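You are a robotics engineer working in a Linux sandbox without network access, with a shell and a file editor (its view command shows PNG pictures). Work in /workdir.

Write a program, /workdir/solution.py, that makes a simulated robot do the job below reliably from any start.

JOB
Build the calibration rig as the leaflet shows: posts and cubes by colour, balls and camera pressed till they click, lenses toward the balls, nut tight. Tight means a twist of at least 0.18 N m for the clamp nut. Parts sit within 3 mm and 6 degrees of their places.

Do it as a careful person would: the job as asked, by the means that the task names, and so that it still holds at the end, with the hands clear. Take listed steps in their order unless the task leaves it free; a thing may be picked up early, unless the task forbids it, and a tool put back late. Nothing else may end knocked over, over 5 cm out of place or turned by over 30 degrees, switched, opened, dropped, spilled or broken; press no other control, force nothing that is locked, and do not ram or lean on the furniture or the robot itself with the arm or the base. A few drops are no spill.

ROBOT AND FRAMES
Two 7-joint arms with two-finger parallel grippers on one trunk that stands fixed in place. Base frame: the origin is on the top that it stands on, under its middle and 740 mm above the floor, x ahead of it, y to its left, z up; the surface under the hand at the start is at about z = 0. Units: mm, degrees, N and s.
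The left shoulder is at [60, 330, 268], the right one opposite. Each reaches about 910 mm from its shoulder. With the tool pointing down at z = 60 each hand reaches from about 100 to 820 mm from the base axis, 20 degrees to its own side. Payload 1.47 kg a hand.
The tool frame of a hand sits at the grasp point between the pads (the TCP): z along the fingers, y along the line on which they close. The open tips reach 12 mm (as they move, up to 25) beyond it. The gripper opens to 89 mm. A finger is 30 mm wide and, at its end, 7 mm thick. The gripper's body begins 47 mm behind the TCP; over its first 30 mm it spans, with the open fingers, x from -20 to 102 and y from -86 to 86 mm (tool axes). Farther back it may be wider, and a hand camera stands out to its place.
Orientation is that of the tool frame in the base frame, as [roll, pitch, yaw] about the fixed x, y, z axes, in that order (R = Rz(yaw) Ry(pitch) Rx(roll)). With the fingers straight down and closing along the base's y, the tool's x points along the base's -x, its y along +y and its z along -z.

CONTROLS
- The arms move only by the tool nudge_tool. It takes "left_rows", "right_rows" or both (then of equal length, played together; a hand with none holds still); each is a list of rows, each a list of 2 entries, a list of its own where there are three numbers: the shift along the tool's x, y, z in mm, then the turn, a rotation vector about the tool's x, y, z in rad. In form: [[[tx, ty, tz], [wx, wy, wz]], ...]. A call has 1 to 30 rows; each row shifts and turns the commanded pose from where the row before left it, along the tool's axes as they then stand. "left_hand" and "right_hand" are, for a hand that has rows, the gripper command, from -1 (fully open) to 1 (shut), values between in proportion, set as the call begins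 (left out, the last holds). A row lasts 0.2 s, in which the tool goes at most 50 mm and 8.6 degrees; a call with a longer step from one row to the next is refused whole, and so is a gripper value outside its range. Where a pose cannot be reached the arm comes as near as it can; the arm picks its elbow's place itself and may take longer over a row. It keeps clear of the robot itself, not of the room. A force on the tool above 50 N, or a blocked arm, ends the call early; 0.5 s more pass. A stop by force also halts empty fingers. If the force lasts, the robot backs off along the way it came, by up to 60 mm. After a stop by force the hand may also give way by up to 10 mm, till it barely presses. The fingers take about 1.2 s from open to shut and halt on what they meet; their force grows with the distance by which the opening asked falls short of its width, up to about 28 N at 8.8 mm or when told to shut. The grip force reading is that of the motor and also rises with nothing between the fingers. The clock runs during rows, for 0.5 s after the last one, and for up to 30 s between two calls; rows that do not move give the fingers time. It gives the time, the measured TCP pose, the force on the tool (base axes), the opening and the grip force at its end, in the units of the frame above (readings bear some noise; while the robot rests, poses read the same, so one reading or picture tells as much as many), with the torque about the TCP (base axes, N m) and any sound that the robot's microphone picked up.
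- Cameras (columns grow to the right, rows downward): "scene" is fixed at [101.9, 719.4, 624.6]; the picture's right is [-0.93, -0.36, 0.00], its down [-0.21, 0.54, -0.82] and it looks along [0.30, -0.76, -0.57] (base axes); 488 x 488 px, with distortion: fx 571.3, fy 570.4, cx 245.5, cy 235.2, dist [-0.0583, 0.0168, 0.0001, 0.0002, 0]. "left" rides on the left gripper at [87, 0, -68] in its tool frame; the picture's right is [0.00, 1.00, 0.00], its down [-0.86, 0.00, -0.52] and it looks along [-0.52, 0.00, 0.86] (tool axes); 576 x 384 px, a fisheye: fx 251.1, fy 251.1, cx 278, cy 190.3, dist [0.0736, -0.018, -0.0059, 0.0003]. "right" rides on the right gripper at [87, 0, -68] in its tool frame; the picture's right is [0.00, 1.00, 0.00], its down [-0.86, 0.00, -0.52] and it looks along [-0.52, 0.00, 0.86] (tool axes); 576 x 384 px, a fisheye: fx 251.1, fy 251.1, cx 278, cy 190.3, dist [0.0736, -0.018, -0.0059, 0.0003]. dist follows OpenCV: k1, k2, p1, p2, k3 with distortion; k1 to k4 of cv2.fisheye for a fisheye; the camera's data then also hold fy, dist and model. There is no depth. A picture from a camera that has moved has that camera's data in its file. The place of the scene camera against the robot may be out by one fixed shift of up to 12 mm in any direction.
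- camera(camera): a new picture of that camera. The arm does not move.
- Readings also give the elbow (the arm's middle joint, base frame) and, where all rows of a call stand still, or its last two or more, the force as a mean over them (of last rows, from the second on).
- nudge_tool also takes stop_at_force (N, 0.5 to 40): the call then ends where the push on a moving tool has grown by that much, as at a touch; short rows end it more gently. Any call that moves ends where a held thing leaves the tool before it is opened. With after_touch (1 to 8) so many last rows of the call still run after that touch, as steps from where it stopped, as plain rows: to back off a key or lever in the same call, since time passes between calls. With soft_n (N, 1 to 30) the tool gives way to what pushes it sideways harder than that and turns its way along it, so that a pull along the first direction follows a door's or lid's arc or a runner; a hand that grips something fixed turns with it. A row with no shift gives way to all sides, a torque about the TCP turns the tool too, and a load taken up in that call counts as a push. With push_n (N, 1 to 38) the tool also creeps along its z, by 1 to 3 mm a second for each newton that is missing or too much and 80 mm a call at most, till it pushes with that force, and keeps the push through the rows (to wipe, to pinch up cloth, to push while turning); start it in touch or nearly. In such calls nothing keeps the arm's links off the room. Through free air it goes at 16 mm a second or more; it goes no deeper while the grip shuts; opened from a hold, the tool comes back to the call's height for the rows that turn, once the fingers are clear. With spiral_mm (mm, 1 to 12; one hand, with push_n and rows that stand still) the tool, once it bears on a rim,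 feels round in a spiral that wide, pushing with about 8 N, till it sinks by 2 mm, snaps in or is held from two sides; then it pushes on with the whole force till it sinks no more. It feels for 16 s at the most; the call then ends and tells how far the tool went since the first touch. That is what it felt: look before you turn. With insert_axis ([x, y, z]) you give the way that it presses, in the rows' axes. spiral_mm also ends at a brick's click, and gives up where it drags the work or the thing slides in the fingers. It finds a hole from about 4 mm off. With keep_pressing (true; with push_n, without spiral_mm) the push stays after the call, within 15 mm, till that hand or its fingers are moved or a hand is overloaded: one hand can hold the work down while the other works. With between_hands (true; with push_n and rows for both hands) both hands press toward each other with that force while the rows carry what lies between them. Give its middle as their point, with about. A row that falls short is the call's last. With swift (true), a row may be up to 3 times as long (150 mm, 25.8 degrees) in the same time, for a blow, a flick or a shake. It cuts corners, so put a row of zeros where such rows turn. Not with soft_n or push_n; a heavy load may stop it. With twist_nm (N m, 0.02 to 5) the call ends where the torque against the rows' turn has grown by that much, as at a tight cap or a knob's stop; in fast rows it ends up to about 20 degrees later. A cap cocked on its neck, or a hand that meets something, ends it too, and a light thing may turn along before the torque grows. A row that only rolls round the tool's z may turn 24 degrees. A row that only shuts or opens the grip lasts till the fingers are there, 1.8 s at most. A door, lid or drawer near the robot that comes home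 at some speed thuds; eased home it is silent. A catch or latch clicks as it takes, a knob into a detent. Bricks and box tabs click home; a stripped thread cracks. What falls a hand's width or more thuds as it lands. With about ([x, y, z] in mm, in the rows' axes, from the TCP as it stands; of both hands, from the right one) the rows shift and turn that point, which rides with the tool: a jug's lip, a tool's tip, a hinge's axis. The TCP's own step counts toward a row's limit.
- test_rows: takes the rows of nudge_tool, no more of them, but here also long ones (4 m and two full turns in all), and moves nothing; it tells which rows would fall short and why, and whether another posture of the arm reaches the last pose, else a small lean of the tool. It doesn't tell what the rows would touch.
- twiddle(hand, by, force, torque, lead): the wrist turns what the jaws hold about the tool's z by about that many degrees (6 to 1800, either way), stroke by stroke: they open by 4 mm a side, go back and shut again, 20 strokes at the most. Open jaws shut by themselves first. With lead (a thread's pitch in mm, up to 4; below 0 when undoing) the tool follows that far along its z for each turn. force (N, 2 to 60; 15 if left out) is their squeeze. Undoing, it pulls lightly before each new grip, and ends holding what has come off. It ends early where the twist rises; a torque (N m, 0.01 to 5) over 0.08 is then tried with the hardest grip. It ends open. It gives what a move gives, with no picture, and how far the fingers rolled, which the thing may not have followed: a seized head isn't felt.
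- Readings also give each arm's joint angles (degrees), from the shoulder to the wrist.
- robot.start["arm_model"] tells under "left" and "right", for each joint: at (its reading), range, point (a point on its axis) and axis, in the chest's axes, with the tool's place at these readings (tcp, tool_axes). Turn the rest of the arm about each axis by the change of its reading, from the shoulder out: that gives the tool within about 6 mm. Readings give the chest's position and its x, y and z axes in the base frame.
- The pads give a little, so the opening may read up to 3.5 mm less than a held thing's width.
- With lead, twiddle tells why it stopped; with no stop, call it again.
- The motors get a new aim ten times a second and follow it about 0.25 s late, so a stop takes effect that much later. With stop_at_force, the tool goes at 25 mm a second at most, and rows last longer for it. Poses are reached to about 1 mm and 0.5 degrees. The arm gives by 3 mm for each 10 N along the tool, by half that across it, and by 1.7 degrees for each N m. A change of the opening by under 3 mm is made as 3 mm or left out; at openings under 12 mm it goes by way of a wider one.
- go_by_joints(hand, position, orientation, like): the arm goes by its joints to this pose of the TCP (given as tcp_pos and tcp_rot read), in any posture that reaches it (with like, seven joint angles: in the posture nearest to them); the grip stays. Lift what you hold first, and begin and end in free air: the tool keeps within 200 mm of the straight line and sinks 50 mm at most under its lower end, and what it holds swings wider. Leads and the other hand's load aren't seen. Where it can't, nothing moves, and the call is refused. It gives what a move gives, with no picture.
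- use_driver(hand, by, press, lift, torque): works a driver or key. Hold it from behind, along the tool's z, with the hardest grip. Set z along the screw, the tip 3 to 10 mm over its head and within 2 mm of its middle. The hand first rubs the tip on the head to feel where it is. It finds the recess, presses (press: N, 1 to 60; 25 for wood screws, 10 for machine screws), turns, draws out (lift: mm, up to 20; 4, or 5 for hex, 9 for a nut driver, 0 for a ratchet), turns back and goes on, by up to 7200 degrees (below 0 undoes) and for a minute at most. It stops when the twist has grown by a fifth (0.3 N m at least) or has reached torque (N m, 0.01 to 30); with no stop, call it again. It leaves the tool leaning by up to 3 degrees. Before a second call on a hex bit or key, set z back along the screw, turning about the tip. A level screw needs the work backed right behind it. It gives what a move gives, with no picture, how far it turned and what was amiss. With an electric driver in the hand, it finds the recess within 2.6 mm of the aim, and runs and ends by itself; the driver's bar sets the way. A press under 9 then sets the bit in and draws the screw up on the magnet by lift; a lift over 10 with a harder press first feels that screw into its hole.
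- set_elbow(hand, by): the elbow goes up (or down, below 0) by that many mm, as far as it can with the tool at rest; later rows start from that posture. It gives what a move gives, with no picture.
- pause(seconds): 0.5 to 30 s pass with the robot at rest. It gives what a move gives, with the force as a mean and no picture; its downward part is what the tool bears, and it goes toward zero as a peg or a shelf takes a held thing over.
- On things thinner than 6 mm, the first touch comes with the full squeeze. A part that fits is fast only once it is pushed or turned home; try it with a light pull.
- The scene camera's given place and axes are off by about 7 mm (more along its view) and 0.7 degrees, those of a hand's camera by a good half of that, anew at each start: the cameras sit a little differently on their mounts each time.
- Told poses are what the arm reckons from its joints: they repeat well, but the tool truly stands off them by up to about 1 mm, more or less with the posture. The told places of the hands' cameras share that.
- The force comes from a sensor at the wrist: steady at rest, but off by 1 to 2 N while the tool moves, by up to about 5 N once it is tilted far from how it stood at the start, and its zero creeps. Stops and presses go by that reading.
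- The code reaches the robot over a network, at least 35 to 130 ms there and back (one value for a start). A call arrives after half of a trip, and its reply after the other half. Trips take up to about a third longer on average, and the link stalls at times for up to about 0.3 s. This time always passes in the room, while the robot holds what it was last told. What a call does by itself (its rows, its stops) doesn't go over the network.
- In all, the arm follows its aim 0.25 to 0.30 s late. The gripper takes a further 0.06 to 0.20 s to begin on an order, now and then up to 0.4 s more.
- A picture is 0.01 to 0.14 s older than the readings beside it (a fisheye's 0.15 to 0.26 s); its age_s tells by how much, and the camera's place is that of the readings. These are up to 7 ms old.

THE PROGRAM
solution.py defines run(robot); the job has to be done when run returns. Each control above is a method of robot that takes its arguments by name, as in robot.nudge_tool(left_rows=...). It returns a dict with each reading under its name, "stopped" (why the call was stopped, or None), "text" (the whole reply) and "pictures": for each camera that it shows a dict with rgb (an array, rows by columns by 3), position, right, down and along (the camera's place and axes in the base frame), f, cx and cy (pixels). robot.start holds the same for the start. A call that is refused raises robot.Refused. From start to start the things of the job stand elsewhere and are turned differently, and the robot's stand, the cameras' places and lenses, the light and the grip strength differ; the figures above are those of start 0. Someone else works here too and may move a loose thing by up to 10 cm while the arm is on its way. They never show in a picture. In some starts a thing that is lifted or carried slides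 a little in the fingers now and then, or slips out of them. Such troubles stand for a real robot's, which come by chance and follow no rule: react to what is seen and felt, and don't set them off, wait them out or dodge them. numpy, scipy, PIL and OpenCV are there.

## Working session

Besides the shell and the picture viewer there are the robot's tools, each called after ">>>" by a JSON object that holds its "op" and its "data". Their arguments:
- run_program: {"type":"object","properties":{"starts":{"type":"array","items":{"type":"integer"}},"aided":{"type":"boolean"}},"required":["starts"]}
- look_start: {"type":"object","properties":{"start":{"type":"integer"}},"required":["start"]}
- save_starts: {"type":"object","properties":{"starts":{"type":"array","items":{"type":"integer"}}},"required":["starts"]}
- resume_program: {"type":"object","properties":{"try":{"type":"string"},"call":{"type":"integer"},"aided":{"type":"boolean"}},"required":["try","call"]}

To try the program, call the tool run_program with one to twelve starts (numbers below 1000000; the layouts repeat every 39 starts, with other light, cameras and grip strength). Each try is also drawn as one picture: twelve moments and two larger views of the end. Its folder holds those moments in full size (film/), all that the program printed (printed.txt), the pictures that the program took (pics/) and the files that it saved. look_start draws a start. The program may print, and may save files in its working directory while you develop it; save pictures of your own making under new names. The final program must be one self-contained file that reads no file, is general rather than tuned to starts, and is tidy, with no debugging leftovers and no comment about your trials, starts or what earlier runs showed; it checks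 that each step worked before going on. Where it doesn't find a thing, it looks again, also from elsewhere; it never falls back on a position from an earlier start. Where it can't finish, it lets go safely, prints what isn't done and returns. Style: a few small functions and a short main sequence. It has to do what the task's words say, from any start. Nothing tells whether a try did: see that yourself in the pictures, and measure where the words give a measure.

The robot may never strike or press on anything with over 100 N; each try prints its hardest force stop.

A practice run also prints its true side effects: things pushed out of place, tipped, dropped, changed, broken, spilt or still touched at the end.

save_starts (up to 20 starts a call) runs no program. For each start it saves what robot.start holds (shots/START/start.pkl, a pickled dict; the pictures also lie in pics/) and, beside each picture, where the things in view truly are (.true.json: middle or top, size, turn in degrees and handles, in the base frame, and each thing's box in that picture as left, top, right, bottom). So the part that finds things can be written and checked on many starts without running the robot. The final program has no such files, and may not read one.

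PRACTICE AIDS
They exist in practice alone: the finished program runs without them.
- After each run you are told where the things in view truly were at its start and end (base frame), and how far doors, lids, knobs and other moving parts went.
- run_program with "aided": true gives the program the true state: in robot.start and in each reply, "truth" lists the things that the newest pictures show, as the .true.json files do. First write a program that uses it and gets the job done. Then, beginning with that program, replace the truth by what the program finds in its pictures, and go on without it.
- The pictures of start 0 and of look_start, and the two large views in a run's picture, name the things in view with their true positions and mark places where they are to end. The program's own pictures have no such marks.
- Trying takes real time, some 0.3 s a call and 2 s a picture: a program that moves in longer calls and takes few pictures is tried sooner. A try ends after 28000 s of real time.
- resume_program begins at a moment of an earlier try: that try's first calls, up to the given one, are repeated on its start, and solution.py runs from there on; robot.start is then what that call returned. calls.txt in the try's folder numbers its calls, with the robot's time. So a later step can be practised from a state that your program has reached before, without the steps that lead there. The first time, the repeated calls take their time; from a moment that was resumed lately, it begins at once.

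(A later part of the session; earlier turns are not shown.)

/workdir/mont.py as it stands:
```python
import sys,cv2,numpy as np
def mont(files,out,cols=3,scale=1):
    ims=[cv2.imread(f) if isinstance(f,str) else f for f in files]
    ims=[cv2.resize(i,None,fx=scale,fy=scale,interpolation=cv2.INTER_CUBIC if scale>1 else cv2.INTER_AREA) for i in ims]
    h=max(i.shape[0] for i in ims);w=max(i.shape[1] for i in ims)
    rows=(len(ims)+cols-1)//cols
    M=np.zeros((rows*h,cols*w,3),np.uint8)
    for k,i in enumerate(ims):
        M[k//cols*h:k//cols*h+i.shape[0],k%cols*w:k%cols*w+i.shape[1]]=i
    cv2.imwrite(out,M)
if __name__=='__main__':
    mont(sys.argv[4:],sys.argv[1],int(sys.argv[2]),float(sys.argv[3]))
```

```bash
cd /workdir && cat src/d_robot.py src/e_bench.py
```

```text
# ---------------------------------------------------------------- the arms

STILL = [[0, 0, 0], [0, 0, 0]]


class Setback(Exception):
    """A step didn't work out."""


class Lost(Exception):
    """A part has gone astray near this place."""

    def __init__(self, reason, place):
        super().__init__(reason)
        self.place = place


class Arms:
    """The robot's controls for whichever hand is at work; the other waits at its side."""

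    def __init__(self, robot):
        self.robot, self.state, self.hand = robot, robot.start, "right"
        self.load, self.least_width, self.clicked = None, 0, False
        self.cameras = {hand: Camera(robot.start["pictures"][hand]) for hand in SHOULDER}

    def read(self, name):
        return self.state[f"{self.hand}_{name}"]

    def tool(self):
        return pose(*self.read("tcp_pos"), *self.read("tcp_rot")[::-1])

    def above(self, tool):
        return self.read("tcp_pos")[2] - tool[2, 3]

    def call(self, control, **arguments):
        try:
            self.state = getattr(self.robot, control)(**arguments)
        except self.robot.Refused as refusal:
            raise Setback(f"refused: {refusal}")
        self.clicked |= any(word in self.state["text"].partition("heard")[2] for word in ("snap", "click"))
        if self.load is not None and (self.read("width") < self.least_width or "left the tool" in str(self.state["stopped"])):
            self.let_go(2 * self.least_width + PLAY)
            raise Lost("it slipped out of the fingers", self.tool()[:3, 3])
        return self.state["stopped"]

    def nudge(self, rows, **options):
        return self.call("nudge_tool", **{f"{self.hand}_rows": rows}, **options)

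    def move(self, *tools, step=45, **options):
        """Goes straight through these poses; returns why it stopped early, if it did."""
        rows = []
        for start, end in zip((self.tool(), *tools), tools):
            change = np.linalg.inv(start) @ end
            turn = Rotation.from_matrix(change[:3, :3]).as_rotvec()
            count = int(max(norm(change[:3, 3]) / step, norm(turn) / 0.145)) + 1
            rows += [[Rotation.from_rotvec(-turn * k / count).apply(change[:3, 3] / count).tolist(), (turn / count).tolist()]
                     for k in range(count)]
        for first in range(0, len(rows), 30):
            if self.nudge(rows[first:first + 30], **options):
                return self.state["stopped"]

    def settle(self, tool):
        """Goes to a pose close by and makes sure of being there."""
        for _ in range(3):
            if norm(self.tool()[:3, 3] - tool[:3, 3]) > 0.3 or angle(self.tool()[:3, :3], tool[:3, :3]).max() > 0.5:
                self.move(tool, step=15)
        if norm(self.tool()[:3, 3] - tool[:3, 3]) > 2:
            raise Setback("the hand fell short of its pose")

    def outline(self):
        """Points on the hand and on what it holds, in the tool's frame."""
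        points = hand_points(min(round(self.read("width")), 89), 0)[0]
        return points if self.load is None else np.vstack([points, self.load])

    def way_to(self, goal, heights):
        return route(self.hand, self.tool(), goal, heights, self.outline())

    def raise_elbow(self):
        """Takes out the twist that the upper arm gathers, which would let the elbow sink."""
        _, lean, twist, elbow, forearm, bend, _ = self.read("joint angles")
        tool, side = self.tool(), -np.sign(SHOULDER[self.hand][1])
        x, y, _ = arm_shape(self.hand, tool[None, :3, 3], tool[None, :3, 2])[0][0] - SHOULDER[self.hand]
        bearing, roll = (side * np.degrees([np.arctan2(y, x), to_polar(self.hand, tool)[6]])).tolist()
        if abs(twist) > 25:
            with suppress(Setback):
                self.call("go_by_joints", hand=self.hand, position=self.read("tcp_pos"), orientation=self.read("tcp_rot"),
                          like=[bearing, lean * (abs(twist) < 60), 0, elbow, forearm * (abs(twist) < 60), bend, roll])

    def travel(self, goal, heights):
        way = self.way_to(goal, heights)
        if way is None:
            raise Setback("the arm has no free way")
        for leg in np.array_split([*way, goal], len(way) // 8 + 1):
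            stopped = self.move(*leg, step=45 if self.load is None else 25)
            if not stopped and norm((self.tool() - goal)[:2, 3]) > 12:
                self.raise_elbow()
            if stopped or norm((self.tool() - leg[-1])[:3, 3]) > 12:
                raise Setback(f"the arm didn't get there: {stopped or 'out of reach'}")

    def set_opening(self, opening):
        self.nudge([STILL], **{f"{self.hand}_hand": float(max(1 - opening / 44.5, -1))})

    def let_go(self, opening):
        self.load = None
        self.set_opening(opening)
        self.move(pose(z=45) @ self.tool(), step=15)

    def view(self, shaded):
        self.call("pause", seconds=0.5)
        picture = self.robot.camera(camera=self.hand)["pictures"][self.hand]
        return View(picture, self.cameras[self.hand], self.read("width"), shaded)

    def reach_one(self, tools, heights):
        """Travels to the first of these poses that the arm gets to, and returns it."""
        missed = []
        for tool in tools:
            fresh = all(angle(tool[:3, 0], other[:3, 0]) + norm((tool - other)[:3, 3]) / 3 > 40 for other in missed)
            if fresh and len(missed) < 3 and self.way_to(tool, heights) is not None:
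                with suppress(Setback):
                    self.travel(tool, heights)
                    return tool
                missed.append(tool)
        raise Setback("the arm has no free way")

    def around(self, places, height, roll):
        """Upright poses at these bearings and distances from the shoulder; angles count toward the hand's own side."""
        side = np.radians(np.sign(SHOULDER[self.hand][1]))
        return from_polar(self.hand, np.array([(side * bearing, far, height, 0, 0, -1, side * roll) for bearing, far in places]))


# ---------------------------------------------------------------- knowing the bench

LIKELY, SURE = 0.12, 0.25
STANDING = np.array([1, 1, 0.5, 0, 0, 1])
LEANING = np.array([1, 1, 1, 0.8, 0.8, 1])
DRAWINGS = [box(210, (10, 300), (-1, 0)).at(SHEET)]


class Bench:
    """Where things are: the frames of the loose parts by kind, and the seats that are filled."""

    def __init__(self):
        self.base = self.leaflet = None
        self.fixtures = [box((100, 800), 800, (0, 130))]
        self.loose = {kind: [] for kind in ORDER}
        self.false_leads = {kind: [] for kind in ORDER}
        self.built, self.upset, self.parked = [], set(), dict(SHOULDER)

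    def missing(self, kind):
        return [index for index in range(len(kind.seats)) if (kind, index) not in self.built]

    def frames(self, kind):
        return self.loose[kind] + [self.base @ kind.seats[index] for other, index in self.built if other is kind]

    def solids(self):
        parts = [(kind.shape.solids, frame) for kind in ORDER for frame in self.frames(kind)]
        parts += [(BASE.solids, self.base), ([*EASEL, WALL], self.leaflet)]
        return self.fixtures + [solid.at(frame) for solids, frame in parts for solid in solids]

    def heights(self):
        return Heights(self.solids(), self.parked)

    def spots(self, centre, radius):
        """Places where a further part could lie, on the bench or on something flat."""
        spots = spots_near(centre, radius, 5)
        floor = -1 - self.heights().gap(spots, 0) + 100 * (spots[:, 0] < -80)
        return np.vstack([spots[floor < 22], (spots + floor[:, None] * UP)[(floor > 5) & (floor < 22)]])


def spots_near(centre, radius, step):
    offsets = np.array(list(product(*[np.arange(-radius, radius + 1, step)] * 2, [0])))
    return offsets[norm(offsets) <= radius] + np.multiply(centre, (1.0, 1, 0))


def stood_at(spots, stances):
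    frames = np.broadcast_to(stances, (len(spots), *stances.shape[-3:])).copy()
    frames[..., :3, 3] += spots[:, None]
    return frames.reshape(-1, 4, 4)


def match(shape, frame, views, slack=1.0):
    return score(shape, frame[None], views, slack)[0]


def find_large(shape, views, centre, radius, step=20, freedom=ON_TABLE):
    """The pose of the base, the leaflet or the tray, or None."""
    frames = stood_at(spots_near(centre, radius, step), np.array([pose(yaw=yaw) for yaw in range(0, 360, 8)]))
    if shape is LEAFLET:
        facing = angle(frames[:, :3] @ SHEET[:, 2], views[0].eye() - frames[:, :3, 3]) < 75
        frames = frames[facing & (angle(frames[:, :3, 0], frames[:, :3, 3]) < 60)]
    frame = search(shape, frames, views, step / 2, freedom, count=32)[0]
    return fit(shape, frame, views, 2 * freedom) if match(shape, frame, views, 2) > 0.2 else None


def promising(shape, spots, views):
    """The spots at which most views show some edge and the shape's main colour."""
    votes, shown = np.zeros((2, len(spots)))
    for view in views:
        colour = spread(view.features[BINS + COLOURS.index(shape.solids[0].colour)], 8)
        cue = (colour > 110) & (cv2.blur(view.features[:BINS].max(0), (25, 25)) > 6)
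        cells = view.cells(view.project(spots + 15 * UP))
        weight = view.open[cells] / norm(spots - view.eye()) ** 4
        votes += weight * cue[cells]
        shown += weight
    return spots[votes > 0.55 * shown]


def find_parts(kind, rests, spots, views, count, freedom, centre):
    """The frames near these spots that match the part, the best and nearest to the centre first."""
    shape, stances = kind.shape, kind.stances(rests)
    if len(spots) > 100:
        spots = promising(shape, spots, views)
    if len(spots) > 80 * count:
        sample = stances[np.random.default_rng(0).integers(len(stances), size=(len(spots), min(len(stances), 6)))]
        merit = score(shape, stood_at(spots, sample), views, 3).reshape(len(spots), -1).max(1)
        spots = spots[np.argsort(-merit)[:80 * count]]
    frames, found = stood_at(spots, stances), []
    scores = score(shape, frames, views, 3)
    while len(found) < count and len(frames):
        near = norm(shape.centre(frames) - shape.centre(frames[scores.argmax()])) < 20
        found.append(search(shape, frames[near], views, 3, freedom, count=12)[0])
        near |= norm(shape.centre(frames) - shape.centre(found[-1])) < 20
        frames, scores = frames[~near], scores[~near]
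    found = [frame for frame in found if match(shape, frame, views, 2) > LIKELY]
    return sorted(found, key=lambda frame: (norm(frame[:3, 3] - centre) / 1500) ** 2 - match(shape, frame, views))


def measure(kind, centre, views, upset):
    """The pose of the part that lies at about this place, or None. It has fallen over only if that is plain."""
    spots = np.vstack([spots_near(centre, 10, 5) + z * UP for z in (0, 6, 12, 17)])
    best, merit = None, 0
    for rests, freedom, doubt in [(kind.rests, STANDING, 0), (kind.rests, LEANING, 0.04)] + [(kind.falls, LEANING, 0.1)] * upset:
        for frame in find_parts(kind, rests, spots, views, 1, freedom, centre):
            frame = fit(kind.shape, frame, views, (1, 1, 1, 3, 3, 3))
            if match(kind.shape, frame, views) > max(merit + doubt, SURE):
                best, merit = levelled(kind, frame), match(kind.shape, frame, views) - doubt
    return best


def levelled(kind, frame):
    """The frame without the slight tilts that measuring leaves; a round part gets a level y axis."""
    steep = np.argmax(abs(frame[2, :3]))
    axis = frame[:3, steep] * np.sign(frame[2, steep])
    if angle(axis, UP) < (15 if kind is BALL else 180 / kind.shape.radius) and (steep == 2 or kind.symmetry != ROUND):
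        return kind.shape.moved(frame, np.r_[0, 0, 0, unit(np.cross(axis, UP)) * angle(axis, UP)])
    return frame @ pose(yaw=np.degrees(np.arctan2(frame[2, 1], frame[2, 0])) * (kind.symmetry == ROUND))


def change_to(arms, bench, hand):
    """Sets this hand to work; the other goes as far out to its side as it can."""
    if hand != arms.hand:
        places = product((80, 100, 120, 60, 40, 20, 0, -20, -40), (430, 340, 260))
        tools = arms.around(sorted(places, key=lambda place: -place[1] * np.sin(np.radians(place[0] + 5))), 290, 0)
        bench.parked[arms.hand] = arms.reach_one(tools, bench.heights())[:3, 3]
        arms.hand = hand


def picture(arms, bench, shaded=False):
    """A view in which the leaflet's drawings are left out."""
    view = arms.view(shaded)
    view.cover(DRAWINGS * (not shaded), bench.leaflet)
    return view


def look_at(arms, bench, target, distance, count=1, views=()):
    """These views and so many more of the target."""
    heights, views = bench.heights(), list(views)
    for _ in range(count):
        arms.reach_one(viewpoints(target, distance, heights, arms.hand, arms.outline(), views), heights)
        views.append(picture(arms, bench))
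    return views


def get_bearings(arms, bench):
    """Finds the leaflet and the base in the first pictures, turning the wrists for more if need be.

    Returns the view that showed the leaflet.
    """
    views = {hand: View(arms.robot.start["pictures"][hand], arms.cameras[hand], 89) for hand in SHOULDER}
    for hand in [*SHOULDER] * 5:
        if hand not in views:
            arms.hand = hand
            place = to_polar(hand, arms.tool())
            turns = np.linspace(0, 1.2 if place[6] < 1.6 else -4.4, 5)
            arms.move(*from_polar(hand, place + turns[:, None] * np.eye(7)[6]))
        view = views.pop(hand, None) or arms.view(False)
        if bench.leaflet is None:
            bench.leaflet, sight = find_large(LEAFLET, [view], (550, 0, 0), 400, freedom=STANDING), view
        if bench.base is None:
            bench.base = find_large(BASE, [view], (350, 0, 0), 350, freedom=STANDING)
        if bench.base is not None and bench.leaflet is not None:
            return sight
    raise Setback("the base or the leaflet is nowhere to be seen")


def calibrate(bench, views):
    """Finds how a hand's camera really sits, from its views of the base."""
    clear = [view for view in views[3:] if view.shows(carry(bench.base, BASE.corners)).mean() > 0.8]
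    for slack, used in ((10, views[:3]), (2, views[:3] + clear)):
        frames = [search(BASE, bench.base[None], [view], slack, np.array([1, 1, 1, 0.05, 0.05, 0.2]))[0] for view in used]
        frames = [fit(BASE, frame, [view], (5, 5, 5, 1, 1, 1), reach=4) for frame, view in zip(frames, used)]
        views[0].camera.mount, bench.base = fit_mount(BASE, frames, used)


def scan(arms, bench, attempt=0):
    """Views all round the hand's shoulder; they differ from attempt to attempt."""
    heights, views = bench.heights(), []
    bearings = sorted(range(-80, 90, 38), reverse=bool(abs(arms.tool()[1, 3]) > 400))
    for tool in arms.around(product(bearings, [(300, 430, 360)[attempt % 3]]), 270, -90 * (-1) ** attempt):
        with suppress(Setback):
            arms.travel(tool, heights)
            views.append(picture(arms, bench))
    return views


def find_holders(bench, views):
    """The solids of the mast's stand, of the rack under the posts and of the tray beside it."""
    holders = [(STAND, frame) for frame in bench.loose[MAST]]
    posts = np.array([frame[:3, 3] for kind in POSTS for frame in bench.loose[kind]])
    if len(posts):
        posts = posts[norm(posts - np.median(posts, 0)) <= max(120, norm(posts - np.median(posts, 0)).min())]
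        (x, y), sides, yaw = cv2.minAreaRect(posts[:, :2].astype(np.float32))
        holders += [(RACK, pose(x, y, yaw=yaw + 90 * (sides[0] < sides[1]))),
                    (TRAY.solids[:1] + RACK[1:], find_large(TRAY, views, (x, y, 0), 170, 10))]
    return [solid.at(frame) for solids, frame in holders if frame is not None for solid in solids]


def first_survey(arms, bench):
    """Calibrates both hand cameras, then finds the parts and the holders they stand in."""
    first_view, views = get_bearings(arms, bench), []
    for _ in SHOULDER:
        change_to(arms, bench, OTHER[arms.hand])
        own = []
        for x in (-60, 70, 0):
            own = look_at(arms, bench, carry(bench.base, [(x, 0, PLATE_TOP)])[0], 250, views=own)
        own += scan(arms, bench)
        calibrate(bench, own)
        views += own
    bench.leaflet = search(LEAFLET, pose(z=-bench.leaflet[2, 3])[None] @ bench.leaflet, [first_view], 12)[0]
    bench.fixtures = [box(135, 80, (0, 30)).at(bench.base)]
    centre = bench.base[:3, 3]
    for kind in ORDER:
        found = find_parts(MAST_IN_STAND if kind is MAST else kind, kind.rests, bench.spots(centre, 750), views,
                           len(kind.seats) + 3, STANDING, centre)
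        bench.loose[kind] = found[:len(kind.seats)]
    bench.fixtures = find_holders(bench, views)


def nearer_hand(place):
    """The hand that looks at this place more easily."""
    return min(SHOULDER, key=lambda hand: norm(place - SHOULDER[hand]))


def leave_out(kind, frames, views):
    """Keeps the parts at these frames from being taken for another of their kind."""
    for view, frame in product(views, frames):
        view.cover(kind.shape.solids, frame)


def look_for(arms, bench, kind, place, attempt):
    """Looks for a part, however it may lie: round the place where it was lost, or else all over the bench."""
    if place is None:
        views = scan(arms, bench, attempt)
        change_to(arms, bench, OTHER[arms.hand])
        views += scan(arms, bench, attempt)
        place, radius = bench.base[:3, 3], 750
    else:
        change_to(arms, bench, nearer_hand(place))
        views, radius = look_at(arms, bench, place * (1, 1, 0), 260, 3), 230
    spots = bench.spots(place, radius)
    leave_out(kind, bench.frames(kind), views)
    for lead in bench.false_leads[kind][-3:]:
        spots = spots[norm((spots - lead)[:, :2]) > 10]
    bench.loose[kind][:0] = find_parts(kind, kind.rests + kind.falls, spots, views, 5, LEANING, place)[:1]


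def inspect(arms, bench, kind, count):
    """Measures the next loose part from so many sides."""
    centre = kind.shape.centre(bench.loose[kind][0])
    views = look_at(arms, bench, centre, 160, count)
    frame = measure(kind, centre, views, kind in bench.upset)
    if frame is None or any(norm(kind.shape.centre(frame - other)) < 10 for other in bench.frames(kind)[1:]):
        del bench.loose[kind][0]
        bench.false_leads[kind] += [centre] * (count > 2)
        raise Lost("it isn't where it was seen", centre)
    bench.loose[kind][0] = frame
    return views


def locate_base(arms, bench, views):
    """Updates the base's pose, looking again from elsewhere if these views don't show it where it was."""
    frame = bench.base
    for distance in (260, 350, 450, None):
        if frame is not None:
            frame = fit(BASE, frame, views, 0.4 * ON_TABLE)
            if match(BASE, frame, views) > SURE:
                bench.base = frame
                return
        if distance:
            views = look_at(arms, bench, BASE.centre(bench.base), distance, views=views)[-1:]
            still = match(BASE, bench.base, views, 2) > 0.4
            frame = bench.base if still else find_large(BASE, views, bench.base[:3, 3], distance / 2)
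    raise Setback("the base is out of sight")
```

```bash
cd /workdir && cat src/f_job.py src/z_debug.py; cat drop.py k1.py k2.py sm.sh lg.sh ed.py
```

```text
# ---------------------------------------------------------------- building

# Offsets at which a ball feels for its pin, across and along the line on which the fingers close.
PROBES = sorted(((1.8 * i + 0.9 * (j % 2), 1.5 * j) for i in range(-4, 5) for j in range(-2, 3)),
                key=lambda offset: np.hypot(offset[0] / 2, offset[1]))[:25]


def choose_plan(arms, bench, kind, seat, attempt):
    """The plan for the next loose part; later attempts try other grips."""
    frame = bench.loose[kind].pop(0)
    plan = plan_move(kind, frame, bench.base @ seat, bench.heights(), [arms.hand, OTHER[arms.hand]], 0.5 * attempt)
    bench.loose[kind].insert(0, frame)
    return plan


def pick(arms, bench, kind, plan, views):
    """Takes the part after a last look from just above it."""
    shape, opening, heights = kind.shape, plan.width + PLAY, bench.heights()
    change_to(arms, bench, plan.hand)
    arms.set_opening(opening)
    arms.travel(pose(z=45) @ plan.source @ plan.grip, heights)
    view = picture(arms, bench, shaded=True)
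    source = fit(shape, plan.source, [view] + [other for other in views if other.camera is view.camera], (1, 1, 0.5, 0, 0, 2))
    if match(shape, source, [view], 1.5) < 0.05 and view.shows(carry(source, shape.points)).mean() > 0.7:
        raise Setback("it has moved")
    grasp = source @ plan.grip
    arms.move(pose(z=36) @ grasp)
    arms.move(grasp, stop_at_force=7)
    if arms.above(grasp) > 3:
        arms.let_go(opening)
        raise Setback("something is in the fingers' way")
    arms.settle(grasp)
    arms.set_opening(0)
    if not -3.5 < arms.read("width") - plan.width < 2 and (plan.seated or arms.read("width") < 8):
        arms.let_go(opening)
        raise Setback("the fingers didn't close on it squarely")
    del bench.loose[kind][0]
    arms.load, arms.least_width = carry(np.linalg.inv(plan.grip), shape.points[::8]), 0.55 * arms.read("width")
    arms.move(pose(z=25) @ arms.tool(), step=8)


def check_grip(arms, kind, plan, view):
    """Corrects the plan's grip by where the part shows between the fingers; it may have slid or swung."""
    shape, tool = kind.shape, arms.tool()
    jaw, leeway = tool[:3, 1], np.repeat([0.4, 15 / shape.radius], 3)
    held = fit(shape, tool @ np.linalg.inv(plan.grip), [view], leeway)
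    pivot = min(carry(held, kind.holds), key=lambda hold: norm(hold - carry(tool, [12 * UP])[0]))
    sideways = unit(np.cross(jaw, view.eye() - pivot))
    shifts, swings = np.array(list(product(np.arange(-8, 8.1, 0.5), [0] if kind is BALL else range(-20, 21)))).T
    slid = pose(*pivot) @ motion(np.hstack([np.outer(shifts, sideways), np.outer(swings, jaw)])) @ pose(*-pivot) @ held
    merit = sum(score(shape, slid, [view], slack) for slack in (0.5, 1)) - 0.02 * abs(shifts) - 0.05 * abs(swings) ** 0.5
    held = fit(shape, slid[merit.argmax()], [view], leeway)
    plan.grip = np.linalg.inv(held) @ tool
    view.cover(shape.solids, held)


def aim(bench, kind, seat, view):
    """The seat's pose, corrected by the sight of the built part that bears it."""
    bearers = [(other, bench.base @ other.seats[index]) for other, index in bench.built
               if (other is BRACKET if kind is CAMERA else norm((other.seats[index] - seat)[:2, 3]) < 1 and kind is not NUT)]
    for other, frame in bearers[:1]:
        seen = fit(other.shape, frame, [view], (0.15, 0.15, 0.05, 0.1, 0.1, 0.4))
        return seen @ np.linalg.inv(frame) @ bench.base @ seat
    return bench.base @ seat


def feel_for_pin(arms, goal):
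    """Lowers a ball gently at the goal and round it; returns the goal at which it sinks in, or None."""
    jaw, before = goal[:3, 1] * (1, 1, 0), goal
    for sideways, along in PROBES:
        spot = pose(*(sideways * np.cross(jaw, UP) + along * jaw)) @ goal
        arms.move(pose(z=12) @ before, pose(z=12) @ spot, pose(z=9) @ spot, step=6)
        arms.move(pose(z=1) @ spot, step=0.7, stop_at_force=2)
        if arms.clicked or arms.above(goal) < 3.6:
            return spot
        before = spot


def sink_in(arms, kind, goal):
    """Lowers the part, feeling round if it meets a rim; returns the goal at which it sinks in, or None."""
    home = dict(click=2.5, twist=7.5).get(kind.finish, 3.5)
    arms.move(pose(z=-3) @ goal, step=2.5, stop_at_force=4)
    for highest in (np.inf, kind.depth - 2):
        if home < arms.above(goal) < highest and not arms.clicked:
            arms.nudge([STILL] * 2, push_n=10, spiral_mm=5, insert_axis=(-arms.tool()[2, :3]).tolist())
    if arms.above(goal) <= home or arms.clicked:
        return pose(z=-arms.above(goal)) @ arms.tool()


def press(arms, goal):
    """Pushes toward the goal and beyond in small steps, up to a click or a firm force."""
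    for _ in range(25):
        if arms.clicked or arms.read("contact_force")[2] > 40 or arms.above(goal) < -3.5:
            break
        arms.move(pose(z=arms.above(goal) - 2.4) @ goal, step=1.3)


def press_on_top(arms, kind, frame):
    """Presses a part that has been let go with the tips of the shut fingers."""
    arms.set_opening(0)
    tips = carry(arms.tool(), fingers(0)[0].corners * (1, 0, 1))
    lowest = tips[tips[:, 2] < tips[:, 2].min() + 1].mean(0)
    goal = pose(*frame[:3, 3] + kind.shape.corners[:, 2].max() * UP - lowest) @ arms.tool()
    arms.move(pose(z=12) @ goal)
    arms.move(pose(z=-2) @ goal, step=1.5, stop_at_force=3)
    press(arms, goal)
    arms.move(pose(z=35) @ goal, step=15)


def screw_home(arms, goal):
    """Turns the nut down till it is tight; where it binds early, turns it back a little first."""
    arms.load = None
    for _ in range(10):
        stopped = arms.call("twiddle", hand=arms.hand, by=1800, lead=1, torque=0.25, force=15)
        if stopped and "torque" in stopped and arms.above(goal) < 3:
            return
        if stopped:
            arms.call("twiddle", hand=arms.hand, by=-180, force=15)
    raise Setback("the nut didn't come tight")


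def insert(arms, kind, goal):
    """Puts the part into its seat by feel; True if it went in."""
    arms.clicked = False
    arms.settle(pose(z=kind.depth + 6) @ goal)
    spot = feel_for_pin(arms, goal) if kind is BALL else sink_in(arms, kind, goal)
    if spot is not None and kind.finish:
        dict(click=press, twist=screw_home)[kind.finish](arms, spot)
    return spot is not None


def deliver(arms, bench, kind, plan, seat):
    """Carries the held part to its seat and puts it in; False if it is still in the hand."""
    lift = pose(z=kind.depth + 14)
    for look in range(3):
        heights = bench.heights()
        hover = arms.reach_one(lift @ placings(kind, plan, (bench.base @ seat)[None], heights), heights)
        turned = np.linalg.inv(lift @ bench.base) @ hover @ np.linalg.inv(plan.grip)
        view = picture(arms, bench, shaded=True)
        check_grip(arms, kind, plan, view)
        if kind is NUT and not coaxial(plan.grip):
            break
        if look == 0:
            locate_base(arms, bench, [view])
        goal = aim(bench, kind, turned, view) @ plan.grip
        if norm((arms.tool() - lift @ goal)[:3, 3]) < 6 and angle(arms.tool()[:3, 2], goal[:3, 2]) < 4:
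            if insert(arms, kind, goal):
                return True
            arms.move(lift @ arms.tool(), step=6)
            break
    return False


def lay_down(arms, bench, kind, plan):
    """Sets the held part down as planned or on a bare place, or else where it was."""
    heights = bench.heights()
    choices = [plan.target[None]] * (not plan.seated) + [rest_frames(kind, arms.tool()[:3, 3], heights), plan.source[None]]
    with suppress(Setback):
        arms.reach_one(pose(z=30) @ np.concatenate([placings(kind, plan, frames, heights) for frames in choices]), heights)
    drop = carry(arms.tool() @ np.linalg.inv(plan.grip), kind.shape.corners)[:, 2].min()
    arms.move(pose(z=-drop - 2) @ arms.tool(), step=2.5, stop_at_force=3)
    bench.loose[kind].insert(0, levelled(kind, arms.tool() @ np.linalg.inv(plan.grip)))
    arms.let_go(plan.width + PLAY)


def is_seated(kind, frame, views):
    seen = fit(kind.shape, frame, views, (0.5, 0.5, 0.5, 1, 1, 1), reach=4)
    return match(kind.shape, seen, views) > LIKELY and norm(kind.shape.centre(seen) - kind.shape.centre(frame)) < 4


def confirm(arms, bench, kind, seat):
    """Makes sure that the part shows in its seat, from where the hand is or else from two sides."""
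    if not is_seated(kind, bench.base @ seat, [picture(arms, bench, shaded=True)]):
        centre = kind.shape.centre(bench.base @ seat)
        views = look_at(arms, bench, centre, 160, 2)
        locate_base(arms, bench, views)
        if not is_seated(kind, bench.base @ seat, views):
            raise Lost("it didn't stay in its seat", centre)


def move_part(arms, bench, kind, seat, attempt):
    """Fetches a part and seats it, or lays it down for a better grip; True once it is seated."""
    plan = choose_plan(arms, bench, kind, seat, attempt)
    change_to(arms, bench, plan.hand if np.isfinite(plan.cost) else nearer_hand(plan.source[:3, 3]))
    views = inspect(arms, bench, kind, 3 if kind in bench.upset else 2)
    plan = choose_plan(arms, bench, kind, seat, attempt)
    if not np.isfinite(plan.cost):
        bench.loose[kind].append(bench.loose[kind].pop(0))
        raise Setback("no grip reaches it")
    pick(arms, bench, kind, plan, views)
    try:
        if plan.seated and deliver(arms, bench, kind, plan, seat):
            arms.let_go(plan.width + PLAY)
            if kind.finish == "click" and not arms.clicked:
                press_on_top(arms, kind, bench.base @ seat)
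            confirm(arms, bench, kind, seat)
            return True
    finally:
        if arms.load is not None:
            bench.upset |= {kind} if plan.seated else set()
            lay_down(arms, bench, kind, plan)
    return False


def install(arms, bench, kind, index, attempts):
    """Tries to fill one seat, anew after each setback."""
    lost_at = None
    for attempt in attempts:
        place, lost_at = lost_at, None
        try:
            if place is not None or not bench.loose[kind]:
                look_for(arms, bench, kind, place, attempt)
            if bench.loose[kind] and move_part(arms, bench, kind, kind.seats[index], attempt):
                return bench.built.append((kind, index))
        except Lost as lost:
            print(f"{kind.name}: {lost}")
            bench.upset.add(kind)
            lost_at = lost.place
        except Setback as setback:
            print(f"{kind.name}: {setback}")


def build_step(arms, bench, kinds):
    """Fills all seats of one step of the leaflet; those that give trouble are taken up again after the others."""
    for attempts in (range(5), range(5, 10), range(10, 15)):
        for kind in kinds:
            for index in bench.missing(kind):
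                install(arms, bench, kind, index, attempts)
    if any(bench.missing(kind) for kind in kinds):
        raise Setback("a part didn't go in")


def run(robot):
    arms, bench = Arms(robot), Bench()
    try:
        first_survey(arms, bench)
        for kinds in STEPS:
            build_step(arms, bench, kinds)
        print("Done: the rig is built.")
    except Setback as setback:
        print(f"Not done ({setback}):", ", ".join(kind.name for kind in ORDER if bench.missing(kind)))
    arms.move(pose(z=max(260 - arms.tool()[2, 3], 0)) @ arms.tool())


import pickle as _pk, time as _tm, builtins as _bi, traceback as _tb
np.set_printoptions(precision=1, suppress=True, linewidth=200)
_log = open('log.txt', 'w', buffering=1); _t0 = _tm.time(); _meta = []; _G = {}
def LOG(*a): _bi.print('%4.0f' % (_tm.time() - _t0), *a, file=_log)
def desc(T): return 'None' if T is None else '%s %s' % (T[:3, 3].round(1), Rotation.from_matrix(T[:3, :3]).as_euler('ZYX', degrees=True).round(1))
class _Spy:
    def __init__(s, r): s.r, s.start, s.Refused, s.n = r, r.start, r.Refused, 0
    def __getattr__(s, name):
        def f(**k):
            s.n += 1; a = _G['arms']; h = a.hand
            l = getattr(s.r, name)(**k)
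            who = '<'.join(x.name for x in _tb.extract_stack()[::-1][1:7] if x.name not in ('call', 'nudge', 'view', 'picture', 'w', 'run', '<module>'))
            if name == 'camera':
                _meta.append(dict(call=s.n, hand=h, who=who, pic={k: v for k, v in l['pictures'][h].items() if k != 'rgb'}, mount=a.cameras[h].mount.copy(), grey=a.cameras[h].grey,
                                  width=a.read('width'), tool=a.tool(), truth=l.get('truth'), note=dict(_G.get('note', {}))))
                _pk.dump(_meta, open('meta.pkl', 'wb')); LOG('  #%d PIC %d %s' % (s.n, len(_meta) - 1, who)); _G['truth'] = l.get('truth')
            elif 'time' in l:
                txt = ' / '.join(x for x in l['text'].split('\n') if not x.startswith(('time', 'left_', 'right_', 'chest', 'left joints', 'right joints', 'stopped in', 'the commanded')))
                if name != 'pause' or txt: LOG('  #%d %s %s t%.0f' % (s.n, who, h[0], l['time']), l[h + '_tcp_pos'], l[h + '_tcp_rot'], 'F', l[h + '_contact_force'], 'w', l[h + '_width'],
                    'J', np.round(l[h + '_joint angles']).astype(int).tolist(), 'STOP ' + l['stopped'][:90] if l['stopped'] else '', txt[:260])
            return l
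        return f
_ai = Arms.__init__
def _init(s, r):
    _G['arms'] = s
    for h in SHOULDER: r.start.setdefault('pictures', {}).setdefault(h, dict(rgb=np.full((384, 576, 3), 128)))
    _ai(s, _Spy(r))
def _restore(robot, blob):
    import base64
    st = _pk.loads(base64.b64decode(blob)); arms, bench = Arms(robot), Bench(); K = {k.name: k for k in ORDER}
    arms.hand = st['hand']
    for h, (g, m) in st['cams'].items(): arms.cameras[h].grey, arms.cameras[h].mount = g, m
    bench.base, bench.leaflet, bench.fixtures = st['base'], st['leaflet'], [Solid(c) for c in st['fix']]
    bench.loose = {K[k]: v for k, v in st['loose'].items()}; bench.built = [(K[k], i) for k, i in st['built']]
    return arms, bench
import warnings; warnings.filterwarnings('ignore', 'Gimbal')
Arms.__init__ = _init
def print(*a):
    LOG('PRINT', *a)
    if 'done' in str(a[0]).lower(): _bi.print(*a)
_NM = {'mast': 'camera mast', 'orange cube': 'orange tag cube', 'green cube': 'green tag cube', 'ball': 'marker ball', 'bracket': 'camera bracket', 'nut': 'clamp nut', 'camera': 'stereo camera'}
def _tr(kind, T):
    c = carry(T, kind.shape.corners); c = (c.min(0) + c.max(0)) / 2
    t = [t for t in _G.get('truth') or [] if t['name'] == _NM.get(kind.name, kind.name) and norm(c - t['centre']) < 25]
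    return 'truth-est %s yaw %s tilt %s' % (t[0]['centre'] - c, t[0]['yaw'], t[0]['tilt']) if t else ''
def _wrap(name, before=None, after=None):
    f = globals()[name]
    def w(*a, **k):
        b = before(*a, **k) if before else None
        r = f(*a, **k)
        if after: after(r, b, *a, **k)
        return r
    globals()[name] = w
_ev = []
def _note(what, **k): _ev.append(dict(what=what, pic=len(_meta) - 1, **k)); _pk.dump(_ev, open('ev.pkl', 'wb'))
def _state(arms, bench): return dict(base=bench.base, leaflet=bench.leaflet, fix=[s.corners for s in bench.fixtures], loose={k.name: list(v) for k, v in bench.loose.items()},
    built=[(k.name, i) for k, i in bench.built], hand=arms.hand, cams={h: (c.grey, c.mount) for h, c in arms.cameras.items()}, call=arms.robot.n)
_wrap('calibrate', None, lambda r, b, bench, v: LOG('CAL', desc(bench.base), 'mount', desc(v[0].camera.mount), ['%.2f' % match(BASE, bench.base, [x]) for x in v[:3]]))
_wrap('find_parts', None, lambda r, b, kind, rests, spots, views, *a: LOG('FIND', kind.name, len(spots), ['%s %.2f' % (kind.shape.centre(f).astype(int), match(kind.shape, f, views)) for f in r]))
_wrap('install', lambda arms, bench, kind, i, att: (LOG('INSTALL', kind.name, i, 'call', arms.robot.n), _note('install', kind=kind.name, index=i, state=_state(arms, bench))))
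_wrap('inspect', None, lambda r, b, arms, bench, kind, n: (LOG('SEEN', kind.name, desc(bench.loose[kind][0]), '%.2f' % match(kind.shape, bench.loose[kind][0], r), _tr(kind, bench.loose[kind][0])), _note('seen', kind=kind.name, frame=bench.loose[kind][0], state=_state(arms, bench))))
_wrap('pick', lambda arms, bench, kind, p, v: LOG('PLAN', kind.name, p.hand, 'seated' if p.seated else 'VIA ' + desc(p.target), 'cost %.1f w %.1f' % (p.cost, p.width), 'tilts %.0f %.0f' % (angle((p.source @ p.grip)[:3, 2], -UP), angle((p.target @ p.grip)[:3, 2], -UP)), 'hold', carry(np.linalg.inv(p.grip), kind.holds)[0]))
def _cg(r, g, arms, kind, p, view):
    a, b = np.linalg.inv(g), np.linalg.inv(p.grip); T = arms.tool(); view = View(view.picture, view.camera, arms.read('width'), True)
    LOG('GRIP', kind.name, 'foot', (b - a)[:3, 3], 'rot', Rotation.from_matrix((b @ g)[:3, :3]).as_rotvec(degrees=True), '%.2f->%.2f' % (match(kind.shape, T @ a, [view], .5), match(kind.shape, T @ b, [view], .5)), _tr(kind, T @ b))
    _note('grip', kind=kind.name, before=T @ a, frame=T @ b)
_wrap('check_grip', lambda arms, kind, p, view: p.grip, _cg)
_wrap('locate_base', lambda arms, bench, v: bench.base, lambda r, b, arms, bench, v: LOG('BASE moved', (bench.base - b)[:2, 3], desc(bench.base), '%.2f' % match(BASE, bench.base, v)))
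_wrap('aim', None, lambda r, b, bench, kind, seat, view: (LOG('AIM', desc(np.linalg.inv(bench.base @ seat) @ r)), _note('aim', kind=kind.name, frame=r, base=bench.base)))
_wrap('feel_for_pin', lambda arms, goal: arms.robot.n, lambda r, b, arms, goal: LOG('FELT probes', (arms.robot.n - b) // 2, None if r is None else np.round(PROBES[(arms.robot.n - b) // 2 - 1], 1), 'h %.1f' % arms.above(goal)))
_wrap('sink_in', lambda arms, kind, goal: arms.robot.n, lambda r, b, arms, kind, goal: arms.robot.n - b > 1 and LOG('FELT spirals', arms.robot.n - b - 1, 'h %.1f' % arms.above(goal)))
_wrap('press_on_top', None, lambda r, b, arms, *a: LOG('PRINT pressed on top', arms.clicked))
_wrap('insert', None, lambda r, b, arms, kind, goal: LOG('INSERT', kind.name, r, 'off(tool axes)', goal[:3, :3].T @ (arms.tool() - goal)[:3, 3], 'dz %.1f' % (arms.tool() - goal)[2, 3], 'F', arms.read('contact_force'), 'click' * arms.clicked))
def _is(r, b, kind, frame, views):
    seen = fit(kind.shape, frame, views, (0.5, 0.5, 0.5, 1, 1, 1), reach=4); _note('seated', kind=kind.name, frame=seen, ok=r)
    LOG('SEATED', kind.name, r, kind.shape.centre(seen) - kind.shape.centre(frame), '%.1f deg' % angle(seen[:3, :3].T, frame[:3, :3].T).max(), '%.2f' % match(kind.shape, seen, views), _tr(kind, frame))
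_wrap('is_seated', None, _is)
_wrap('look_for', lambda arms, bench, *a: (len(_meta), _state(arms, bench)), lambda r, b, arms, bench, kind, place, att: _note('look_for', kind=kind.name, first=b[0], place=place, state=b[1], frame=(bench.loose[kind] + [None])[0]))
_wrap('measure', None, lambda r, b, kind, centre, views, upset: _note('measure', kind=kind.name, centre=centre, n=len(views), upset=upset, frame=r))
_rnd = np.random.default_rng()
def _arm_drop(r, b, arms, bench, kind, plan, views):
    key = (kind.name, len(bench.missing(kind)))
    if key not in _G and _rnd.random() < (0.5 if kind is BALL or kind in POSTS else 0.75): _G['drop'] = int(_rnd.integers(2, 16))
    _G[key] = 1
_wrap('pick', None, _arm_drop)
_wrap('insert', lambda *a: _G.pop('drop', 0))
_nudge = Arms.nudge
def _dropping(s, rows, **k):
    if s.load is None: _G.pop('drop', 0)
    if 'drop' in _G and not k:
        n = _G.pop('drop')
        if n <= len(rows):
            _nudge(s, rows[:n]); LOG('DROP at', s.tool()[:3, 3]); s.set_opening(s.read('width') + 8); s.set_opening(0)
            rows = rows[n:] or [STILL]
        else: _G['drop'] = n - len(rows)
    return _nudge(s, rows, **k)
Arms.nudge = _dropping
def build_step(arms, bench, kinds):
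    for attempts in (range(5), range(5, 8)):
        for kind in kinds:
            for index in bench.missing(kind):
                below = [o for o, i in bench.built if norm((o.seats[i] - kind.seats[index])[:2, 3]) < 1]
                if kind in (BALL, BRACKET) and not below or kind in (NUT, CAMERA) and bench.missing(ORDER[ORDER.index(kind) - 1]): continue
                install(arms, bench, kind, index, attempts)
    if kinds == [CAMERA] and any(bench.missing(k) for k in ORDER): raise Setback('test')
from g1 import *
NM = {'mast': 'camera mast', 'orange cube': 'orange tag cube', 'green cube': 'green tag cube', 'ball': 'marker ball', 'bracket': 'camera bracket', 'nut': 'clamp nut', 'camera': 'stereo camera'}
def bb(k,T): c=carry(T,k.shape.corners);return (c.min(0)+c.max(0))/2
def things(ms,kind):
    o={}
    for m in ms:
        for t in m['truth'] or []:
            if t['name']==NM.get(kind,kind):
                o={k:v for k,v in o.items() if norm(np.subtract(k,t['centre']))>4};o[tuple(t['centre'])]=t
    return list(o.values())
def cases(what,kind,runs='02*'):
    for d in sorted(glob.glob('runs/'+runs)):
        try: E=pickle.load(open(d+'/ev.pkl','rb'));M=load(d)
        except Exception: continue
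        st=None
        for e in E:
            st=e.get('state',st)
            if e['what']!=what or kind not in e['kind'] or 'file' not in M[e['pic']]: continue
            k=K[e['kind']];e['st']=st
            if what=='measure':
                ms=M[e['pic']-e['n']+1:e['pic']+1];T=sorted(things(ms,e['kind']),key=lambda t:norm(t['centre']-e['centre']))
                t=T[0] if T and norm(T[0]['centre']-e['centre'])<45 else None
            else:
                ms=M[e['first']:e['pic']+1];b=mkbench(st)
                T=[t for t in things(ms,e['kind']) if all(norm(bb(k,f)-t['centre'])>9 for f in b.frames(k))];t=T[0] if T else None
            yield d[5:].replace('start','')+':%d'%e['pic'],k,e,ms,t
def err(k,f,t):
    if t is None: return 'no truth' + (' GHOST' if f is not None else '')
    s='%s t%d '%(np.int_(t['centre']).tolist(),t['tilt'])
    if f is None: return s+'NONE'
    d=norm(bb(k,f)-t['centre']);a=angle(f[:3,2],UP)
    return s+'d%.0f t%.0f'%(d,a)+(' BAD' if d>4 or abs(a-t['tilt'])>12 else '')
if __name__=='__main__':
    for what in ('look_for','measure'):
        print(what,'; '.join(n[4:]+' '+k.name[0]+err(k,e['frame'],t).replace(', ',',') for n,k,e,ms,t in cases(what,sys.argv[1]) if what=='look_for' or e['upset'] and (t is None or t['tilt'] or 'BAD' in err(k,e['frame'],t))))
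from k1 import *
want=sys.argv[1].split(',');rows={}
for n,k,e,ms,t in cases('measure',''):
    if n[4:] in want or n in want:
        c=t['centre'] if t else e['centre'];r=[]
        for m in (ms+ms)[:3]:
            v=mkview(m);R=(k.shape.radius+8)*251/norm(v.eye()-c);im=cv2.resize(draw(v,[(k.shape,e['frame'])] if len(sys.argv)>2 and e['frame'] is not None else [],100/R,(c,R)),(200,200));r.append(im)
        cv2.putText(r[0],n[4:]+' '+err(k,e['frame'],t).split('] ')[-1],(2,12),0,.4,(0,255,255));rows[n]=np.hstack(r)
R=list(rows.values());R+=[R[0]*0]*(len(R)%2)
cv2.imwrite('tmp/a.png',np.vstack([np.hstack(R[i:i+2]) for i in range(0,len(R),2)]))
# usage: sh sm.sh NNN ; one-line-per-event summary of the unusual events of a batch
for d in runs/$1_*; do r=${d#runs/}; echo "== $r $(tail -1 $d/log.txt | awk '{print $1}')s"; sh lg.sh $r 'INSTALL|PRINT|FELT|INSERT.*False|SEATED.*False|VIA' 200 | awk '
/INSTALL/{cur=$3 ($4 ~ /^[0-9]/ ? $4 : substr($4,1,1) $5); shown=0; next}
/FELT probes 1 /{next}
{ if(!shown){printf "%s%s:", (any++?"\n":""), cur; shown=1}
  if($2=="FELT") printf " %s%s",$3,$4; else if($2=="PLAN") printf " via"; else if($2=="INSERT") printf " MISS"; else if($2=="SEATED") printf " unseen"; else {$1="";$2=""; sub(/^[^:]*: /,""); printf " [%s]",substr($0,1,70)} }
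END{print ""}' | tr '\n' ';' | fold -w 4000; echo; done
# usage: sh lg.sh run [regex to keep] ; compact log
grep -v '^ *[0-9]*   #' runs/$1/log.txt | grep -E "${2:-.}" | sed -E 's/ +/ /g; s/\[ /[/g; s/ \]/]/g; s/-0\. /0 /g; s/-0\.\]/0]/g; s/\. / /g; s/\.\]/]/g; s/truth-est/T/; s/off\(tool axes\)/off/' | cut -c1-${3:-150}
def sub(f,*pairs):
    f='/workdir/src/'+f;s=open(f).read()
    for a,b in zip(pairs[::2],pairs[1::2]):
        assert s.count(a)==1,(s.count(a),a)
        s=s.replace(a,b)
    open(f,'w').write(s)
def between(f,a,b,new):
    f='/workdir/src/'+f;s=open(f).read();i=s.index(a);j=s.index(b,i+1) if b else len(s)
    open(f,'w').write(s[:i]+new+s[j:])
```

```bash
cd /workdir && cat dev.py g1.py; ls runs | tail -20; du -sh runs; free -m; df -h . | tail -1
```

```text
import glob,pickle,time,sys
for f in sorted(glob.glob('/workdir/src/[a-y]_*.py')): exec(compile(open(f).read(),f,'exec'))
from mont import mont
np.set_printoptions(precision=2,suppress=True,linewidth=160)
def yaw_of(T): return np.degrees(np.arctan2(T[1,0],T[0,0]))
def desc(T): return '%s ypr %s'%(T[:3,3].round(1),Rotation.from_matrix(T[:3,:3]).as_euler('ZYX',degrees=True).round(1))
def draw(view,items,k=2,crop=None,mask=False):
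    im=np.clip(view.picture['rgb']/view.camera.grey*130,0,255)[...,::-1]
    im=(255*(im/255)**.75).astype(np.uint8)
    if mask: im[view.open==0]=im[view.open==0]//2+np.uint8([0,0,70])
    im=cv2.resize(im,None,fx=k,fy=k,interpolation=cv2.INTER_CUBIC)
    for shape,T in items:
        s=shape.visible(carry(np.linalg.inv(T),[view.eye()])[0])[0];s=s[shape.colour[s]<0]
        for u,v in view.project(carry(T,shape.points[s])): cv2.circle(im,(int((u+.5)*k),int((v+.5)*k)),1 if k>1.5 else 0,(0,255,0),-1)
    if crop is not None:
        P,r=crop;u,v=(view.project(np.array(P,float))*k);im=cv2.getRectSubPix(im,(int(2*r*k),)*2,(float(u),float(v)))
    return im
class Cam: pass
def load(d):
    d=glob.glob('/workdir/runs/'+d)[0] if not d.startswith(('runs','/')) else d
    M=pickle.load(open(d+'/meta.pkl','rb'));fs=[f for f in sorted(glob.glob(d+'/pics/*.png'),key=lambda f:int(f.split('/')[-1].split('_')[0])) if '/000_' not in f]
    for m,f in zip(M,fs): m['file']=f
    return M
def mkview(m,cam=None,shaded=False):
    if cam is None: cam=Cam();cam.grey=m['grey'];cam.mount=m['mount']
    v=View(dict(m['pic'],rgb=cv2.imread(m['file'])[...,::-1].copy()),cam,m["width"],shaded);v.m=m;return v
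from dev import *
import warnings; warnings.simplefilter('ignore')
K={k.name:k for k in ORDER}
def events(run,what,kind=None):
    M=load(run);d=glob.glob('/workdir/runs/'+run)[0]
    return [(e,M[e['pic']]) for e in pickle.load(open(d+'/ev.pkl','rb')) if e['what']==what and (kind is None or kind in e['kind'])]
if __name__=='__main__':
    ims=[]
    for run,sel in (('015_start3',(0,1,2,3,7,8)),('015_start0',(0,4,5,9,18,20))):
        E=events(run,'grip','ball')
        for i in sel:
            e,m=E[i];v=mkview(m);sh=K['ball'].shape
            im=draw(v,[(sh,e['before'])],2.5,(sh.centre(e['before']),62));cv2.putText(im,'%d'%e['pic'],(3,14),0,.5,(0,255,255));ims.append(im)
    cv2.imwrite('tmp/a.png',np.vstack([np.hstack(ims[i:i+4]) for i in range(0,12,4)]))
def mkbench(st):
    b=Bench();b.base,b.leaflet,b.fixtures=st['base'],st['leaflet'],[Solid(c) for c in st['fix']]
    b.loose={K[k]:list(v) for k,v in st['loose'].items()};b.built=[(K[k],i) for k,i in st['built']];return b
018_start18
018_start3
018_start4
018_start8
019_start0
019_start17
019_start22
019_start29
019_start3
019_start35
019_start4
019_start8
020_start1
020_start17
020_start2
020_start22
020_start29
020_start35
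020_start5
020_start6
1.4G	runs
               total        used        free      shared  buff/cache   available
Mem:            3984         358        3521          13         333        3625
Swap:              0           0           0
/dev/vda        252G  2.9G   79G   4% /
```

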